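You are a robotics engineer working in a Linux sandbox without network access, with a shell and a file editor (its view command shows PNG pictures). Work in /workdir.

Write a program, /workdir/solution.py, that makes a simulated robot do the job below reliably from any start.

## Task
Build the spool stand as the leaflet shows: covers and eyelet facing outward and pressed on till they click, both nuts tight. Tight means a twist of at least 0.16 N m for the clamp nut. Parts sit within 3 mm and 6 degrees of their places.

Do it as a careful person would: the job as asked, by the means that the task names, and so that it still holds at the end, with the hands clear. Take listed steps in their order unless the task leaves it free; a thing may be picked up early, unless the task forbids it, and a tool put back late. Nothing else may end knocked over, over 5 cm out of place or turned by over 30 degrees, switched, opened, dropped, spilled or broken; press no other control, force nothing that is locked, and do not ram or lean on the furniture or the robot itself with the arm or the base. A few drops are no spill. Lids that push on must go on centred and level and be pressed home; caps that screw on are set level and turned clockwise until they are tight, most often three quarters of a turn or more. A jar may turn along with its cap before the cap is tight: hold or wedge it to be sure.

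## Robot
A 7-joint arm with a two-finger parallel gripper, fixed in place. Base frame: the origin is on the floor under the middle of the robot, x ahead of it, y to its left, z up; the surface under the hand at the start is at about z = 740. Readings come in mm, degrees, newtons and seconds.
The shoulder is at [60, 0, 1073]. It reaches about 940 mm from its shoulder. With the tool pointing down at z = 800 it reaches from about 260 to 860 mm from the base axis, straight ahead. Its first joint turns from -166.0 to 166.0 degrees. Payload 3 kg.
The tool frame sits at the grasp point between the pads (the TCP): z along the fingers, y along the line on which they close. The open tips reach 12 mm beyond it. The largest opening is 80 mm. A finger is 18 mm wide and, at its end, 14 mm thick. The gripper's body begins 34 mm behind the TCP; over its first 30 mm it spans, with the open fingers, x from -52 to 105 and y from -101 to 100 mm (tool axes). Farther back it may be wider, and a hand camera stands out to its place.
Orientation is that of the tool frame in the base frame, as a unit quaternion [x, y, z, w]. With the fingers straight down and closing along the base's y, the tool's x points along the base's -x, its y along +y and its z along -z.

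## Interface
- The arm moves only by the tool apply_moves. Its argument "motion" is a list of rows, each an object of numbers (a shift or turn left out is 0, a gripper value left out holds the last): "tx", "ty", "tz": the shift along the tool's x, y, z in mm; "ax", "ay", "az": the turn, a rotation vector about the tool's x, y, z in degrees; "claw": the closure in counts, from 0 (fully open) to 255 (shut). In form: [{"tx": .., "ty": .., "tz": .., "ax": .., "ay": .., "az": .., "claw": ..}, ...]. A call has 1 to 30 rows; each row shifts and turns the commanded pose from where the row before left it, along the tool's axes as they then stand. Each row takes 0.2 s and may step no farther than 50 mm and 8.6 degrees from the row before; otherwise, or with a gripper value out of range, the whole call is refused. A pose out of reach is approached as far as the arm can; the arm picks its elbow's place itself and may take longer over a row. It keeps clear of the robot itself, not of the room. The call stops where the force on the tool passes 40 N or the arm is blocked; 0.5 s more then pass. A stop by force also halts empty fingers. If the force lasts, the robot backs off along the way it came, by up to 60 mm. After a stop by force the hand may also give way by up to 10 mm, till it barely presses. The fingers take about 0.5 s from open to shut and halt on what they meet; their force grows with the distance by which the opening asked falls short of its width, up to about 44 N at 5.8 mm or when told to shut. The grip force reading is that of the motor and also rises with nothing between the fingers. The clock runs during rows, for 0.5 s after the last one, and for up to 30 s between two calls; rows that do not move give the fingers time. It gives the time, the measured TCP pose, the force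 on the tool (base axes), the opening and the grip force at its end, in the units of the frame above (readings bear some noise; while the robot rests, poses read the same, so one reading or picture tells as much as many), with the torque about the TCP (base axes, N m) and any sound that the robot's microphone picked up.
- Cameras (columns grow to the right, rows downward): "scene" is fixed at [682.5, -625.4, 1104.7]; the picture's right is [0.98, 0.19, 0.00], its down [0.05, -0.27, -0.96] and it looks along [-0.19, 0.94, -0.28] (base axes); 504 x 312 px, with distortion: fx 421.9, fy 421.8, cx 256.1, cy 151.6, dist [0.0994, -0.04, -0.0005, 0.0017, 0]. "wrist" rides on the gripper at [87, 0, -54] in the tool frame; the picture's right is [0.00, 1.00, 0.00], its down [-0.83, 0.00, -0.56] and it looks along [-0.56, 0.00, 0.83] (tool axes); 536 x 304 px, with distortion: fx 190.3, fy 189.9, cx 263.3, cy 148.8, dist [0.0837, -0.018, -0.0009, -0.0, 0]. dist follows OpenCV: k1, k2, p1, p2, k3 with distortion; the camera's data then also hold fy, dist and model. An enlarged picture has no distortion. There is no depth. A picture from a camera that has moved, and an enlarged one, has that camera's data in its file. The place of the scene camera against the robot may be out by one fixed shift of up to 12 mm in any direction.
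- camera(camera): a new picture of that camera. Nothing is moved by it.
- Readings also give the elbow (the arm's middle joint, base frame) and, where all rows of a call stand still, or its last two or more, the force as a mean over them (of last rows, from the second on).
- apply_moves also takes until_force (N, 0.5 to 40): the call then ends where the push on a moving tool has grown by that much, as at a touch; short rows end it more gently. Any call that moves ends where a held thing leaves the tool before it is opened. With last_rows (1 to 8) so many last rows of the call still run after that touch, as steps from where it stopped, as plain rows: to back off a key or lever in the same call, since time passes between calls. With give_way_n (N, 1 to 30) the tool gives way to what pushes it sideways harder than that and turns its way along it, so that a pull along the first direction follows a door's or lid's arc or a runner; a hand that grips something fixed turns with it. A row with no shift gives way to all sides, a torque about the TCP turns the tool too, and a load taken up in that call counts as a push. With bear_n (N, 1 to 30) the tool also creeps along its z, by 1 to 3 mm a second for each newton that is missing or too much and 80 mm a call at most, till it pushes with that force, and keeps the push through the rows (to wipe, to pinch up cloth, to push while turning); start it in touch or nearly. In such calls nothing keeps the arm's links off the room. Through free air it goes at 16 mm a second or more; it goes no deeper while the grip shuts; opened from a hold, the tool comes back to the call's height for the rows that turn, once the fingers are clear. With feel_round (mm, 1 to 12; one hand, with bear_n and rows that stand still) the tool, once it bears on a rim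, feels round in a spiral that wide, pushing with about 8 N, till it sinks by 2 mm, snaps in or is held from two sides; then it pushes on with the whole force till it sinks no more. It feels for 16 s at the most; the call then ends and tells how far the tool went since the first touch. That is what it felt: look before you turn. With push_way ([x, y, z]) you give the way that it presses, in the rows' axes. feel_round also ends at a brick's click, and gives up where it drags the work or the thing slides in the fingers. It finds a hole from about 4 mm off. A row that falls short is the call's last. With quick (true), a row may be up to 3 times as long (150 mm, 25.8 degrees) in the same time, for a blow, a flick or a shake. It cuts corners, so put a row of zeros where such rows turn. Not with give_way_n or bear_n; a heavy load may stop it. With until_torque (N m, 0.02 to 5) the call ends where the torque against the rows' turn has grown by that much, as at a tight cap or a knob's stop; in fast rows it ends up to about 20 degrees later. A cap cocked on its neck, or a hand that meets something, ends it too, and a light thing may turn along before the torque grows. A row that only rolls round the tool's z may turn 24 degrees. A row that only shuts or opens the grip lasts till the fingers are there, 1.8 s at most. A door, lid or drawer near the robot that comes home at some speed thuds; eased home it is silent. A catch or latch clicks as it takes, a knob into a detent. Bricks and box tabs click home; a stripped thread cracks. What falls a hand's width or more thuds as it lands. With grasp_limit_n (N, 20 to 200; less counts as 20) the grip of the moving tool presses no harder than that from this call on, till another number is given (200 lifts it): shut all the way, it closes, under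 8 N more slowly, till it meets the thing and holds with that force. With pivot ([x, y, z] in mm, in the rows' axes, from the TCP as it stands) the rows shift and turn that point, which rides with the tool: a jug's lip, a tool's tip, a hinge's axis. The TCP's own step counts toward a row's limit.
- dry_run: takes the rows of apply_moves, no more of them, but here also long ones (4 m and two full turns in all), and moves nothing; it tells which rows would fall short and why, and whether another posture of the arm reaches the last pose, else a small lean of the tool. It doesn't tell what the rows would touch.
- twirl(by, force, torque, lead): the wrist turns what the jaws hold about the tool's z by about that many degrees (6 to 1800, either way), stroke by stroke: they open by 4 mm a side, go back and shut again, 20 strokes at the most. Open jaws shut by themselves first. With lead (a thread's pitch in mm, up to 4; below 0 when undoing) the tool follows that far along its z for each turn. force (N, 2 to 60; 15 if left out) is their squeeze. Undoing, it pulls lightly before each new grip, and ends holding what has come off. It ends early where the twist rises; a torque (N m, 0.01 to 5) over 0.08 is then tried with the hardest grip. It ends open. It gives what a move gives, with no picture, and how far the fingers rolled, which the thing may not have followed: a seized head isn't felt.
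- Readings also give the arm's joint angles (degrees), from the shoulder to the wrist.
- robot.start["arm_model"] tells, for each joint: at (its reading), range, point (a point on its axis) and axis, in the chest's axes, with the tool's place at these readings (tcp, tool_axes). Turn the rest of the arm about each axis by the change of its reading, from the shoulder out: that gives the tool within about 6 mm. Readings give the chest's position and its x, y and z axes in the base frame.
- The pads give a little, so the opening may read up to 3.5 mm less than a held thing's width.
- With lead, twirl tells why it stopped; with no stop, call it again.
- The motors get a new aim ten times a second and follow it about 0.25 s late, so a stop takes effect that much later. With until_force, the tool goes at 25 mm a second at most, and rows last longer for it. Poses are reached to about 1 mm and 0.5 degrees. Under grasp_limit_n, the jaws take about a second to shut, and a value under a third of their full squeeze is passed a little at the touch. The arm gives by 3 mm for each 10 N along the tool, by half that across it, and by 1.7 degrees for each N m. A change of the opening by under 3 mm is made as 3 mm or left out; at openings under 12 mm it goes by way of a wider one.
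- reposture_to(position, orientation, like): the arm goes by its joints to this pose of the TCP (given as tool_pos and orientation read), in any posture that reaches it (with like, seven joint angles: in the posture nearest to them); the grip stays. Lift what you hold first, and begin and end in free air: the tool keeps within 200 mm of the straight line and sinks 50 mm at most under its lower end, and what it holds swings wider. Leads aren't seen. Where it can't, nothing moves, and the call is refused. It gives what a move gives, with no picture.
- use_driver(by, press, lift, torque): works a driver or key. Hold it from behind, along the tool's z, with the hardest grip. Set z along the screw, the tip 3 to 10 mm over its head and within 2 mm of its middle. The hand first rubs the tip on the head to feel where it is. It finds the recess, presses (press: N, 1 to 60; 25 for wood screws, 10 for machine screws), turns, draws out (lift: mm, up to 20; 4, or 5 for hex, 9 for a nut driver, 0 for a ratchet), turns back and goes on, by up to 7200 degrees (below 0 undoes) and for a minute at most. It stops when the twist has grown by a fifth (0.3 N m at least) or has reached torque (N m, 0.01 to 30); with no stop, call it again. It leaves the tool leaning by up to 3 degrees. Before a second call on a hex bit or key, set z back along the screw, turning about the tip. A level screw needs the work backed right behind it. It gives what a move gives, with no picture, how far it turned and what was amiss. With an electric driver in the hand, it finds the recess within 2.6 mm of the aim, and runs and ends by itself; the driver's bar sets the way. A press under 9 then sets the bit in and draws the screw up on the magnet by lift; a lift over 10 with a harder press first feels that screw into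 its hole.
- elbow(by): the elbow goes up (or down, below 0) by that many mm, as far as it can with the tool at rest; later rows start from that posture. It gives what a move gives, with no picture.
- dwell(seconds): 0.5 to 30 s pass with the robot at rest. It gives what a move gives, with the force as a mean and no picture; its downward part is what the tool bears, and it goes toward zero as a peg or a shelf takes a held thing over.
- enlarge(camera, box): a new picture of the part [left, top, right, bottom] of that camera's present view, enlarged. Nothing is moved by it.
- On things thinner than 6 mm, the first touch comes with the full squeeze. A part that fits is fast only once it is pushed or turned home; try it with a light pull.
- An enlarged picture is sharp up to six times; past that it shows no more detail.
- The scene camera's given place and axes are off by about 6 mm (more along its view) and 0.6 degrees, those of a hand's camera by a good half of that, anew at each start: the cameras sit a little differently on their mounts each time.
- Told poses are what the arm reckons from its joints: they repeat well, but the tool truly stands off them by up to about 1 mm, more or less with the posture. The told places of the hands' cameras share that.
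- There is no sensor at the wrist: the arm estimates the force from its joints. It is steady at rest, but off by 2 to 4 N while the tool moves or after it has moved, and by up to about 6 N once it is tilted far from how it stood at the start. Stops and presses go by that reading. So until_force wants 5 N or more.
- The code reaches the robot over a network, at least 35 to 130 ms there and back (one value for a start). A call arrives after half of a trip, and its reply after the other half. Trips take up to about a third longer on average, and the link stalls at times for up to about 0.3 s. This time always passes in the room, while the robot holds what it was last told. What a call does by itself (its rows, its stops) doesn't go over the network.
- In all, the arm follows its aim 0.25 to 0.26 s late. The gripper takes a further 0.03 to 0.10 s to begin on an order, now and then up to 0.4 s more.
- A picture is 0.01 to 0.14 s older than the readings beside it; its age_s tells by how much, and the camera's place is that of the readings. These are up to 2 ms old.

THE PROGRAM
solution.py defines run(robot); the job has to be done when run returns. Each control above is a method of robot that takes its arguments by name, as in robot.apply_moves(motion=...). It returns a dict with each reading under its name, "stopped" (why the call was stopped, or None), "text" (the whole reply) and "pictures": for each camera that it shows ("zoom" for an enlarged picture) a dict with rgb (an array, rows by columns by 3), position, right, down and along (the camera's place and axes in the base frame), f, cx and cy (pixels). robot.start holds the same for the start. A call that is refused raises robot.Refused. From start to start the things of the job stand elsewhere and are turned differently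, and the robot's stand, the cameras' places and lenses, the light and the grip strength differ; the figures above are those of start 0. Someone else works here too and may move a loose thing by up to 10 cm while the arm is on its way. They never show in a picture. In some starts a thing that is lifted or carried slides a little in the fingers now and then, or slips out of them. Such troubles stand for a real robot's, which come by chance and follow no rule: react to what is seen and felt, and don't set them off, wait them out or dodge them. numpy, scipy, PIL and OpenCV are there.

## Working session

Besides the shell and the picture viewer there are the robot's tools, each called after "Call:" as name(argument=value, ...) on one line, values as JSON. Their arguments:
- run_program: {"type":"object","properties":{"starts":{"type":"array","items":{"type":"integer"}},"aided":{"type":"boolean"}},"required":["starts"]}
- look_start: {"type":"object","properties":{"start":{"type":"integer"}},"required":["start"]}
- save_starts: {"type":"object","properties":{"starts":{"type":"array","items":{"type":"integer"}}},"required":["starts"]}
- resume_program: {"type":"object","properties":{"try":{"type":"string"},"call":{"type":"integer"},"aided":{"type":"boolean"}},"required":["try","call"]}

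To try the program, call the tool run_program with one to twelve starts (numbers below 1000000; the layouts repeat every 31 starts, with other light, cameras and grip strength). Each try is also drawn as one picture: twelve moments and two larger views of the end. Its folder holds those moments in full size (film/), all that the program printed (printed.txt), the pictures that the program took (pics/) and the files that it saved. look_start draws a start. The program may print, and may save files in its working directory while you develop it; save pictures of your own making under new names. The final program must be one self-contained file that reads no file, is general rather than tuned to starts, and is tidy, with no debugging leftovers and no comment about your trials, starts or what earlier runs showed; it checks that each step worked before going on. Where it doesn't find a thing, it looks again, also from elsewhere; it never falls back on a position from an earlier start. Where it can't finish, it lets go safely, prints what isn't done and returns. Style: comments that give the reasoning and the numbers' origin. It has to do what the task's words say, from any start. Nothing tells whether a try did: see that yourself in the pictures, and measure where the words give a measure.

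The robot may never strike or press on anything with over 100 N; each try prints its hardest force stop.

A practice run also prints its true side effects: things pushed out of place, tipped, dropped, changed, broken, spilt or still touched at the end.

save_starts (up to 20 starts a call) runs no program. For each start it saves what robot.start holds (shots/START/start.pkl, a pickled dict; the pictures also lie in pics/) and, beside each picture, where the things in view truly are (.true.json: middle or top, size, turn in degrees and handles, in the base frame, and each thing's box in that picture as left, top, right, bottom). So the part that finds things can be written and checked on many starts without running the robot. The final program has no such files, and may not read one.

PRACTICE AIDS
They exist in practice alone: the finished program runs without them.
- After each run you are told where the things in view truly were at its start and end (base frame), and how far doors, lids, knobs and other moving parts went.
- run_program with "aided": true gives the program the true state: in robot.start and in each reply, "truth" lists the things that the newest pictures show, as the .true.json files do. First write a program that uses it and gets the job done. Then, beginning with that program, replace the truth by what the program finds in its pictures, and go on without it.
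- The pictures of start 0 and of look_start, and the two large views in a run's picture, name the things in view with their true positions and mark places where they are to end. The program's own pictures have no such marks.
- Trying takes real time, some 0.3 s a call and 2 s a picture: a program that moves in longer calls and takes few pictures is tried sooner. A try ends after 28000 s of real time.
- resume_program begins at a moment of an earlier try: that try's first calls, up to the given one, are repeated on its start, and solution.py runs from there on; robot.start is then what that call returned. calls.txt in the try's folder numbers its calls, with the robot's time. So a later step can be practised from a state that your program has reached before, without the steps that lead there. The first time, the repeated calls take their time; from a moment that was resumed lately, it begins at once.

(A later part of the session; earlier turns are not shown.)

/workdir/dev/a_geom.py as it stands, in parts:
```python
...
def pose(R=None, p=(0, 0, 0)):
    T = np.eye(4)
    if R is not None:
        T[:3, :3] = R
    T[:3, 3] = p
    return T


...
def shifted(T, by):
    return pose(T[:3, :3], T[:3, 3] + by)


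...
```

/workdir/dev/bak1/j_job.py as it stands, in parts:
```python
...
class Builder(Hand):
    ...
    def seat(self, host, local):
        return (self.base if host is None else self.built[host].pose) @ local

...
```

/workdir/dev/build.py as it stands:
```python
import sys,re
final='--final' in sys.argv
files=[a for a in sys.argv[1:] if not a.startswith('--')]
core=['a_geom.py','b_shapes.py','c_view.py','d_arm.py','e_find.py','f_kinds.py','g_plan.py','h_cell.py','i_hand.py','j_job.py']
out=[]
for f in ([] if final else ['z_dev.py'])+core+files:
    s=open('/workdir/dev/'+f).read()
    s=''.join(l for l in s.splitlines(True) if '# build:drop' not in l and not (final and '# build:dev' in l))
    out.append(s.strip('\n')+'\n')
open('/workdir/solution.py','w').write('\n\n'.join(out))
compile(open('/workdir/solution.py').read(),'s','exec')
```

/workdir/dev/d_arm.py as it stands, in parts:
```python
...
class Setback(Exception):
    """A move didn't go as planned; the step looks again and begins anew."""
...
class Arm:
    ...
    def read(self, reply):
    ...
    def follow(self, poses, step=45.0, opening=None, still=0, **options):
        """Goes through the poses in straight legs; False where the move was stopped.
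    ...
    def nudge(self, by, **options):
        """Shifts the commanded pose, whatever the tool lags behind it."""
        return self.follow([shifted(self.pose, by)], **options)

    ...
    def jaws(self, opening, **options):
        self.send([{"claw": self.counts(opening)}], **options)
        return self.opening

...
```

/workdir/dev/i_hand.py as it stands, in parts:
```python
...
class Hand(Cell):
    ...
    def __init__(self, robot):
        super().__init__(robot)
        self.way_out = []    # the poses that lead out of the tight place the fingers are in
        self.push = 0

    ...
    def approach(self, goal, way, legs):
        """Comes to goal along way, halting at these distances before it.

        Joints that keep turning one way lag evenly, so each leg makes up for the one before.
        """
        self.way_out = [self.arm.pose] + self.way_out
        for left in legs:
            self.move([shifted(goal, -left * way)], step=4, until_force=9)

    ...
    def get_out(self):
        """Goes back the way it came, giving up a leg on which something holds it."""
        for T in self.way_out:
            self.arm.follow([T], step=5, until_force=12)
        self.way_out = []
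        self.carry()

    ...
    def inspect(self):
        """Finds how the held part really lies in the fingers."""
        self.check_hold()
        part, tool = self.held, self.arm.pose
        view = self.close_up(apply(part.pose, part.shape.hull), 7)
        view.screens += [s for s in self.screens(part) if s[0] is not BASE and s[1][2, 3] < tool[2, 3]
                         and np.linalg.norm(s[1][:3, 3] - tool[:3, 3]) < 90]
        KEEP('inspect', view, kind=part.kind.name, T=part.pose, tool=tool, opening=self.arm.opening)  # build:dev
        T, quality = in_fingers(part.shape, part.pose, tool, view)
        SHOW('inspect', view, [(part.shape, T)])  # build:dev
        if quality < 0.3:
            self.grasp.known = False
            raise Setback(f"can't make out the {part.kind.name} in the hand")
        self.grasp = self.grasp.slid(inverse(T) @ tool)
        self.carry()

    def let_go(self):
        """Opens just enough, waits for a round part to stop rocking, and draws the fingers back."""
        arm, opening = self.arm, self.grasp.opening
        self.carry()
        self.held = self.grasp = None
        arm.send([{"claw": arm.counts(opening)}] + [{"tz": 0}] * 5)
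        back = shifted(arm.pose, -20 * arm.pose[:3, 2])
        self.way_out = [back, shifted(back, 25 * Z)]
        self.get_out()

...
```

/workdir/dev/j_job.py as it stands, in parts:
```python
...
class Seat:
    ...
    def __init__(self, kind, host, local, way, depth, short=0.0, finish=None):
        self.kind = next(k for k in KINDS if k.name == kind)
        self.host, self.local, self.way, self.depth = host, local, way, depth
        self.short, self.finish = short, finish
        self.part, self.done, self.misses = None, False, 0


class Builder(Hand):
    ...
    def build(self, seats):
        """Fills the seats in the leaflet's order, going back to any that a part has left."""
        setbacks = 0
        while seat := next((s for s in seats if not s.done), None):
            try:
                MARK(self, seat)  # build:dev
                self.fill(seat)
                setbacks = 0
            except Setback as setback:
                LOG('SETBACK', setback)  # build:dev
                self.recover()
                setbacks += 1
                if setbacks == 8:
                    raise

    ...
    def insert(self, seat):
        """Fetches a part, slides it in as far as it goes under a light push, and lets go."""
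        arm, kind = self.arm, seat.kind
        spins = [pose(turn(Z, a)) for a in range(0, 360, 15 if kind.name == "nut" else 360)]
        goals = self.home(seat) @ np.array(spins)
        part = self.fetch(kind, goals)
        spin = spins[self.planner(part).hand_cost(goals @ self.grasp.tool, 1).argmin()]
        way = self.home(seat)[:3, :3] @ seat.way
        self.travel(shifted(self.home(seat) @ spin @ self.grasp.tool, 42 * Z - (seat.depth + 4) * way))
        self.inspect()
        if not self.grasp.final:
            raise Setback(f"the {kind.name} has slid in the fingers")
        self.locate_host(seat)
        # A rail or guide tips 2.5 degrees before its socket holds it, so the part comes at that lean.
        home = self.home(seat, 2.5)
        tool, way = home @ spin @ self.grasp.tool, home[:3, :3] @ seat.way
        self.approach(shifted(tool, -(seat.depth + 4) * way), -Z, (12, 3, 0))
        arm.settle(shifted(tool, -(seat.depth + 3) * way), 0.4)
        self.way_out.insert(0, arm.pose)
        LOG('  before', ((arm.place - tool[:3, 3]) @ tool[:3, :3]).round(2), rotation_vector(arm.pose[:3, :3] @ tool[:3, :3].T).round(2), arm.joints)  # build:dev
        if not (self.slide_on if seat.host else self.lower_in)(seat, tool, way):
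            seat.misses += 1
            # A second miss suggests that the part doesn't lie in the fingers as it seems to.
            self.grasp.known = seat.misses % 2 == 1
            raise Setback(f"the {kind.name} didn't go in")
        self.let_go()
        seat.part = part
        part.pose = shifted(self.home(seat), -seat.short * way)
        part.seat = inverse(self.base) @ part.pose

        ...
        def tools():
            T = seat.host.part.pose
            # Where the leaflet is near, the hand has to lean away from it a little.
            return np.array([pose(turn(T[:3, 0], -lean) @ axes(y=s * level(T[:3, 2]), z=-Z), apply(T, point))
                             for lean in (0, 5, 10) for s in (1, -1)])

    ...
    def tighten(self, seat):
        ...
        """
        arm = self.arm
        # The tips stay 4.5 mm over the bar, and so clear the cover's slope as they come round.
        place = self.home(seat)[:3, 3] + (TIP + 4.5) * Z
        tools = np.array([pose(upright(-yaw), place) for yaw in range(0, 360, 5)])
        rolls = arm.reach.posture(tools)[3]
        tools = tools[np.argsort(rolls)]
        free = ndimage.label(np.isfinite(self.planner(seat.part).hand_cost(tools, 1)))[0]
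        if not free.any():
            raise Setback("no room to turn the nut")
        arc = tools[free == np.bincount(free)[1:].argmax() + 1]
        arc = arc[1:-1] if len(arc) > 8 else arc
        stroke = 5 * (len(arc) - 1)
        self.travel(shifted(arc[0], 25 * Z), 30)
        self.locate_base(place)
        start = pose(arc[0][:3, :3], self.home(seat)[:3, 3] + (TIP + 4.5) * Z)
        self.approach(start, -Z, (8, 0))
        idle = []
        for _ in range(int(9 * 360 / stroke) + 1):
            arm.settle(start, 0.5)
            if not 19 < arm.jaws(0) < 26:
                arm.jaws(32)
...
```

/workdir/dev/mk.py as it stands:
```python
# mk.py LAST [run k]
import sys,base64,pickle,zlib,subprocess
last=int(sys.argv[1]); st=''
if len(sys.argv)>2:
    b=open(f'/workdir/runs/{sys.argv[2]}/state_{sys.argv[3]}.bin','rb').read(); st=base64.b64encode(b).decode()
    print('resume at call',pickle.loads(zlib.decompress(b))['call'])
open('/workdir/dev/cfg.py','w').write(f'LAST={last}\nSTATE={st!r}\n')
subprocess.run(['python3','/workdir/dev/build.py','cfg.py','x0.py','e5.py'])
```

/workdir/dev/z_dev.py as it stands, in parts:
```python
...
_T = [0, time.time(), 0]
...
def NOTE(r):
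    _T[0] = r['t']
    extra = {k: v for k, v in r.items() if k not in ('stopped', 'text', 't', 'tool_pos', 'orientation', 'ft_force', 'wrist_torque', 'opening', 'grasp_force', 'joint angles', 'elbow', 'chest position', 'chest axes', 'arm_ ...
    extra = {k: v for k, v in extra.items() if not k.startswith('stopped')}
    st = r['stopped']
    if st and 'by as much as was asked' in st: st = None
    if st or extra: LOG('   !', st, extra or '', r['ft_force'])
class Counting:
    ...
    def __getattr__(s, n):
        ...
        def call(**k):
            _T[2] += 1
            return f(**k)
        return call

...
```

```bash
cd /workdir/dev; cat > ed.py <<'EOF'
def sub(f,a,b):
    f='/workdir/dev/'+f
    s=open(f).read(); assert s.count(a)==1,(f,s.count(a),a); open(f,'w').write(s.replace(a,b))
EOF
python3 - <<'EOF'
from ed import sub
sub('i_hand.py','# the poses that lead out','# the places that lead out')
sub('i_hand.py','self.way_out = [self.arm.pose] + self.way_out','self.way_out.insert(0, self.arm.place)')
sub('i_hand.py','''        for T in self.way_out:
            self.arm.follow([T], step=5, until_force=12)''','''        for place in self.way_out:
            self.arm.nudge(place - self.arm.place, step=5, until_force=12)''')
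sub('i_hand.py','''        back = shifted(arm.pose, -20 * arm.pose[:3, 2])
        self.way_out = [back, shifted(back, 25 * Z)]''','''        back = arm.place - 20 * arm.pose[:3, 2]
        self.way_out = [back, back + 25 * Z]''')
sub('i_hand.py','''            self.grasp.known = False
        self.get_out()''','''            self.grasp.known = False
        elif not self.held and self.arm.opening > 2 and self.arm.reply["grasp_force"] > 5:
            self.arm.jaws(self.arm.opening + 7)
        self.get_out()''')
sub('j_job.py','self.way_out.insert(0, arm.pose)','self.way_out.insert(0, arm.place)')
sub('j_job.py','self.part, self.done, self.misses = None, False, 0','self.part, self.done, self.misses, self.setbacks = None, False, 0, 0')
sub('j_job.py','''        setbacks = 0
        while''','''        while''')
sub('j_job.py','''                setbacks = 0
            except''','''            except''')
sub('j_job.py','''                setbacks += 1
                if setbacks == 8:''','''                seat.setbacks += 1
                if seat.setbacks == 8:''')
sub('j_job.py','''        if not free.any():
            raise Setback("no room to turn the nut")
        arc = tools[free == np.bincount(free)[1:].argmax() + 1]
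        arc = arc[1:-1] if len(arc) > 8 else arc
        stroke = 5 * (len(arc) - 1)
''','''        arc = tools[free == np.bincount(free, minlength=2)[1:].argmax() + 1][1:-1]
        stroke = 5 * (len(arc) - 1)
        if stroke < 60:
            raise Setback("no room to turn the nut")
''')
EOF
python3 mk.py 13 022_start0 9
```

```text
resume at call 694
```

Call:
resume_program(try="022_start0", call=694)

```text
start 0: the program ran to its end; ended at 1653 s after 433 calls; force stops 0; side effects: none; picture: runs/028_start0/film.png
truly, at the start (base frame, mm): spool stand base middle [524.0, 289.0, 767.0], turned -55.0 degrees; roller rail middle [425.0, 604.0, 756.0], turned 61.0 degrees; roller bearing middle [363.0, 364.0, 755.0], turned -46.0 degrees; roller bearing middle [325.0, 404.0, 755.0], turned -46.0 degrees; roller rail middle [833.0, 216.0, 754.0], turned -130.0 degrees; roller bearing middle [598.0, 108.0, 755.0], turned -38.0 degrees; roller bearing middle [642.0, 74.0, 755.0], turned -38.0 degrees; clamp bar middle [631.0, 3.0, 758.0], turned -38.0 degrees; filament guide middle [251.0, 391.0, 753.0], turned 44.0 degrees; rail cover middle [351.0, 477.0, 760.0], turned -46.0 degrees; clamp nut middle [429.0, 408.0, 754.0], turned -157.0 degrees; rail cover middle [712.0, 108.0, 760.0], turned -38.0 degrees; clamp nut middle [770.0, 17.0, 754.0], turned 28.0 degrees; guide eyelet middle [283.0, 343.0, 756.0], turned 71.0 degrees; stand clamp board middle [700.0, 92.0, 748.0], turned -38.0 degrees
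truly, at the end (base frame, mm): spool stand base middle [523.0, 288.0, 767.0], turned -56.0 degrees; roller rail middle [506.0, 314.0, 772.0], turned -146.0 degrees; roller bearing middle [507.0, 238.0, 782.0], turned 34.0 degrees; roller bearing middle [471.0, 291.0, 782.0], turned 35.0 degrees; roller rail middle [541.0, 263.0, 772.0], turned 34.0 degrees; roller bearing middle [576.0, 286.0, 782.0], turned -56.0 degrees; roller bearing middle [540.0, 339.0, 782.0], turned 34.0 degrees; clamp bar middle [523.0, 288.0, 778.0], turned -55.0 degrees; filament guide middle [456.0, 242.0, 777.0], turned -55.0 degrees; rail cover middle [501.0, 322.0, 778.0], turned -146.0 degrees; clamp nut middle [562.0, 232.0, 789.0], turned -173.0 degrees; rail cover middle [546.0, 255.0, 778.0], turned 34.0 degrees; clamp nut middle [485.0, 344.0, 789.0], turned 24.0 degrees; guide eyelet middle [451.0, 239.0, 793.0], turned 125.0 degrees; stand rail board middle [337.0, 463.0, 748.0], turned -46.0 degrees; stand clamp board middle [700.0, 92.0, 748.0], turned -38.0 degrees
done
```

```bash
cd /workdir; cat runs/028_start0/log.txt | cut -c1-200
```

```text
1019 #695 STEP 9 nut 246
1019 #695 plan nut 1.5 w 23.5 tcp [0 0 16.4] z [0 0 -1] cam 0.0 to None
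1024 #698 locate nut 5 0.95 [1 -0.2 -0.2] [430.7 408.5 753.7] [0 0 1]
1030 #704 grip -0.7 44.0 [0.44 -0.1 -0.06] [-0.2 0.1 0.1] [-0.3 0.1 0.1] [16.5 37.8 28.2 122.5 -37.5 28.6 58.6]
1034 #708 inspect 0.99 0.98 0.0 [([-0.2 0.4 -0.3] [0 0 0]) ([-0.4 0.5 -0.2] [0.1 -0.1 0])]
1034 #709 base 0.85 [-0.83 -0.09 0.3] [0.09 0.01 -0.05] 740.41
1044 #718 before [-0.38 0.02 -15.07] [0.17 0.22 0.21] [-9.7 31.4 32.8 124.3 -31.1 32.7 26.1]
1053 #724 wiggle 13.7 5.2
1058 #726 wiggle 13.3 3.7
1062 #727 wiggle 13.0 4.2
1067 #729 wiggle 12.8 6.5
1071 #730 wiggle 12.6 4.3
1080 #735 left 4.67 5.5
1094 #742 base 0.84 [-0.38 -0.68 0.24] [0.04 0.01 -0.31] 740.65
1108 #753 stroke 260 0.04 [] [0.03 0.09 0.11 0.06] [-2.9 -1.8 -0.4] [561.8 232.5 799.9] [3 29.8 20.1 125.3 -20.8 27.7 79.6]
1125 #765 stroke 260 0.06 [] [0.06 0.08 0 0.07] [-1.4 -2.4 -0.5] [561.4 232.5 799.5] [2.2 30 20.9 125.1 -21.8 28.2 80.3]
1138 #773 stroke 260 0.06 [] [0 0.03 0.06 0.06] [-1.3 -0.3 0] [561.8 232.3 799] [1 30.4 22 124.9 -23.3 28.6 81.3]
1156 #786 stroke 260 0.06 [] [0.06 0.11 0.18 0.08] [-3.1 -1.7 -0.7] [561.1 232.8 799.2] [1 30.3 22.1 125.2 -23.6 28.2 81.6]
1170 #795 stroke 260 0.06 [] [0.1 0.12 0.03 0.01] [-4.2 -2 -0.9] [561.4 232.7 798.8] [1.3 30.3 21.8 124.9 -22.9 28.6 80.6]
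1183 #803 stroke 260 0.06 [] [0.08 0.05 0.05 0.08] [-2.6 -0.8 -1.3] [561.7 232.5 799.5] [0.5 30.5 22.5 124.8 -23.5 29 81.4]
1196 #810 stroke 260 0.06 [] [0.05 -0.01 0.07 0.06] [-3.6 -0.6 0] [561.4 232.9 799.1] [-0.6 30.7 23.6 125 -24.9 28.5 82.1]
1210 #819 stroke 260 0.06 [] [0.08 0.01 0.04 -0.02] [-3.7 0.4 -0.4] [561.5 232.6 799.2] [-0.5 30.7 23.5 124.7 -24.1 29.2 81.4]
1226 #830 stroke 182 0.06 [0.26 0.27 0.15 0.47 0.4] [0.01 0.04 -0.02 0.17] [-1.4 -0.8 0.2] [561.8 232 799.6] [-14.8 35.5 37.3 123.5 -39.6 33.4 13.3]
1232 #835 base 0.81 [0.03 -0.35 -0.15] [-0.04 0.04 -0.45] 740.5
1232 #836 confirm nut 0.91 [-0.2 0.3 0.1] [-0.8 0.1 0]
1233 #837 STEP 10 nut 465
1233 #837 plan nut 0.5 w 23.5 tcp [0 0 16.4] z [0 0 -1] cam -0.0 to None
1237 #840 locate nut 5 0.9 [0.1 0.2 -1.2] [771.4 18.6 754.1] [0 0 1]
1243 #846 grip -1.1 43.9 [-0.17 0.03 0.45] [0 0.3 0.1] [-1.5 -0.3 -0.2] [-20.3 58.1 27.7 82.3 -32.2 47.9 3.3]
1249 #850 inspect 0.97 0.98 0.1 [([-0.3 0.5 -0.4] [0 -0.1 0]) ([-0.2 0.5 -0.5] [0.1 -0.4 0])]
1249 #851 base 0.72 [-0.05 -0.09 0.14] [-0.04 -0.02 0.43] 740.64
1259 #860 before [0.13 -0.1 -14.29] [0.06 -0.19 -0.06] [-3.1 33.7 39.9 124.9 -38.8 34.7 30.9]
1267 #866 wiggle 13.0 4.6
1271 #867 wiggle 12.7 2.8
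1279 #871 left 6.99 4.5
1293 #878 base 0.77 [0.21 -0.09 -0.52] [0.01 0.01 -0.34] 740.12
1308 #891 stroke 260 0.04 [] [0.04 0.06 0.14 0.11] [-3.3 -0.8 -1.5] [485 344.5 798.6] [6.6 32.1 30 125.3 -31.3 30.2 85.8]
1323 #900 stroke 260 0.06 [] [-0.06 0.07 0 0.13] [-3.8 -2.9 0.3] [485.2 344.3 799.2] [6.2 32.1 30.4 125.3 -31.8 30.2 85.8]
1335 #907 stroke 260 0.06 [] [0.02 -0.03 0.07 -0.12] [0 -1.2 -0.5] [485.3 344.4 798.2] [4.8 32.7 31.7 125.1 -33 30.7 86.5]
1351 #918 stroke 260 0.02 [] [0.02 0.02 -0.02 -0.03] [-0.5 -0.8 0.4] [485.5 344.1 798.7] [5.1 32.5 31.4 125.2 -33 30.5 86.7]
1369 #930 stroke 292 0.02 [0.15 0.06 0.05 0.03 0.07] [-0.03 -0.1 0.07 -0.02] [-1.6 0.5 -0.7] [485.4 344.5 798.8] [12.8 30.3 24.1 125.9 -25.2 28.4 113.3]
1383 #938 stroke 260 0.01 [] [-0.02 -0.04 0 0.04] [-0.4 -2.3 0.8] [485.3 344.4 798.8] [10.4 30.9 26.4 125.7 -27.8 29 83.3]
1396 #946 stroke 260 0.02 [] [0.06 0.06 0.1 0.03] [0.4 -0.2 0.2] [485 344.6 799.1] [9 31.2 27.7 125.6 -29.1 29.4 84]
1411 #956 stroke 260 0.02 [] [-0.03 0.07 0.11 0.12] [-3.9 -0.6 0] [484.9 344.6 799] [9.5 31.2 27.3 125.6 -28.7 29.3 84.2]
1433 #973 stroke 206 0.02 [0.28 0.25 0.16 0.3 0] [0.07 0.11 0.12 -0.08] [-0.8 -1.6 0.1] [485.7 344.5 798.3] [-1.3 35.3 37.7 124.4 -40.4 32.9 36.9]
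1438 #978 base 0.72 [-0.21 -0.15 0.4] [0.01 0.02 0.17] 740.52
1438 #979 confirm nut 0.89 [-0.3 0.1 -0.1] [-0.3 -0.3 0]
1440 #980 STEP 11 guide 727
1440 #980 plan guide 7.8 w 23.8 tcp [0 47 17] z [0 -0.63 -0.78] cam 0.63 to ([736 -32 748] [0 1 0])
1453 #983 locate guide 5 0.98 [0 -1.1 1.3] [251.3 390.5 752.9] [0 0 1]
1459 #989 grip -1.0 44.4 [-0.31 0.4 0.27] [0.1 0.1 0.2] [-2.3 2.3 1.4] [31.3 41.6 44.8 126.5 -65.6 72.6 -9.3]
1466 #993 inspect 0.85 0.88 0.2 [([0.4 -0.1 0.4] [0.2 -0.3 -0.3]) ([-0.1 -0.1 1.1] [0.4 -1.8 -0.2])]
1474 #999 put [0.62 0.11 1.12] [0 0.3 -0.2] [-54.5 81.8 62.2 74.5 -18.6 69.8 -104.2]
1479 #1002 plan guide 2.0 w 23.8 tcp [0 48 5] z [0 -1 0] cam 0.0 to None
1483 #1005 locate guide 5 0.96 [-0.4 0.3 0.2] [736.8 -36.6 776.4] [0 1 -0.02]
1489 #1011 grip -0.7 43.9 [0.23 -0.2 -0.06] [0.2 0 -0.3] [0 -0.8 -1.1] [-41.4 57.3 45.8 92.9 -48.6 51.5 -74.8]
1494 #1015 inspect 0.93 0.94 0.1 [([-0.2 0.2 -0.2] [-0.4 -0.4 0]) ([-0.5 0.2 -0.1] [-0.6 -0.3 0])]
1494 #1016 base 0.79 [0.87 0.32 -0.6] [-0.01 -0.06 -0.06] 739.92
1504 #1025 before [0.28 0.34 -15] [-0.07 0.08 -0.2] [-20.1 25.8 45.6 140.6 -43.2 27.9 28.2]
1524 #1039 left 0.4 4.7
1533 #1046 base 0.66 [-0.14 0.14 0.08] [-0.01 0 0.07] 739.99
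1533 #1047 confirm guide 0.91 [-0.4 0.1 -0.2] [0.4 -0.1 0.1]
1534 #1048 STEP 12 eyelet 815
1534 #1048 plan eyelet 9.5 w 15.9 tcp [0 8.5 17.5] z [0 -0.59 -0.81] cam -0.59 to ([707 -76 756] [0 1 0])
1543 #1051 locate eyelet 5 0.72 [-0.8 -0.3 0.1] [282.7 343.6 755.6] [0 0 1]
1549 #1057 grip -2.0 44.1 [0.27 0.1 0.09] [0.2 0 0.1] [0.7 -0.4 -0.4] [-35.7 64.3 56.3 146.1 -59.9 23.3 -63.7]
1560 #1062 inspect 0.93 1.0 0.3 [([-0.2 0.3 -0.3] [0 0.2 0]) ([-0.1 0.4 -0.7] [-0.1 -2.5 0])]
1571 #1070 put [0.13 0 -0.57] [-0.2 -0.1 0] [-53.8 65.4 42.1 90.5 15.7 52.9 59.9]
1576 #1073 plan eyelet 2.6 w 15.9 tcp [0 6.3 16.8] z [0 -1 0] cam 0.0 to None
1583 #1076 locate eyelet 5 0.92 [-0.3 0.6 -0.3] [706 -83 755.5] [0 1 0]
1590 #1082 grip -2.0 44.0 [-0.9 0.71 -0.09] [0.1 0.4 0] [-0.4 -0.8 0] [-48.1 58.3 45.1 98.1 -54.7 48.1 -59.2]
1596 #1086 inspect 0.83 0.93 0.2 [([-0.2 0.4 -0.3] [0 -0.3 0]) ([0.1 0.5 -0.6] [0 1 0])]
1596 #1087 base 0.71 [-0.22 0.13 0.07] [-0.02 0 0.02] 740.07
1596 #1087 host 0.83 [-0.01 -0.01 -0.1] [-0.4 -0.1 0.1]
1604 #1095 before [10.38 -0.08 -0.09] [-0.05 0.01 -0.05] [-27.5 29.5 51.6 141.9 -49.3 31.9 31.9]
1617 #1105 gap fit 0.94
1617 #1105 left -0.07 0.8 lean 3.4 gap 1.0
1618 #1107 gap fit 0.89
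1618 #1107 eased [0 0.1] [0 -0.6 -1.9]
1628 #1113 base 0.8 [-0.23 0.08 0] [0.03 -0.01 0.26] 740.07
1628 #1113 host 0.93 [0.52 -0.05 0.17] [0 -0.1 0.1]
1633 #1116 squeeze 26 25.8 0.0 [-0.6 -0.2 -0.2] 0
1634 #1117 squeeze 22.5 23.1 0.0 [-1 -0.5 -0.4] 0
1635 #1118 squeeze 19 20.4 5.5 [-2.1 -0.5 -0.2] 0
1641 #1119 ! None {'heard': 'snap'} [-2.6 -1.4 -0.5]
1641 #1119 squeeze 0 19.0 44.6 [-2.6 -1.4 -0.5] 1
1650 #1125 base 0.69 [0.37 -0.07 0.01] [-0.03 -0.01 -0.3] 740.08
1650 #1125 host 0.81 [0.01 0.02 -0.06] [0.6 0 0.2]
1650 #1126 confirm eyelet 0.9 [0 0.2 -0.2] [0.8 0 0]
1652 #1127 DONE 932
```

```bash
cd /workdir/dev; python3 - <<'EOF'
from ed import sub
sub('z_dev.py','''            return f(**k)
''','''            r = f(**k)
            if n == 'enlarge' and r.get('truth'):
                L = [(t['name'].split()[-1], *(int(x) for x in t['centre']), int(t['yaw']), t['tilt']) for t in r['truth']]
                with open('truth.txt', 'a') as o: o.write(f'{_T[2]} {L}\\n')
            return r
''')
sub('z_dev.py',"    extra = {k: v for k, v in extra.items() if not k.startswith('stopped')}","    extra = {k: v for k, v in extra.items() if not k.startswith('stopped') and 'its own' not in k}")
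EOF
python3 mk.py 13; grep -c truth ../solution.py
```

```text
7
```

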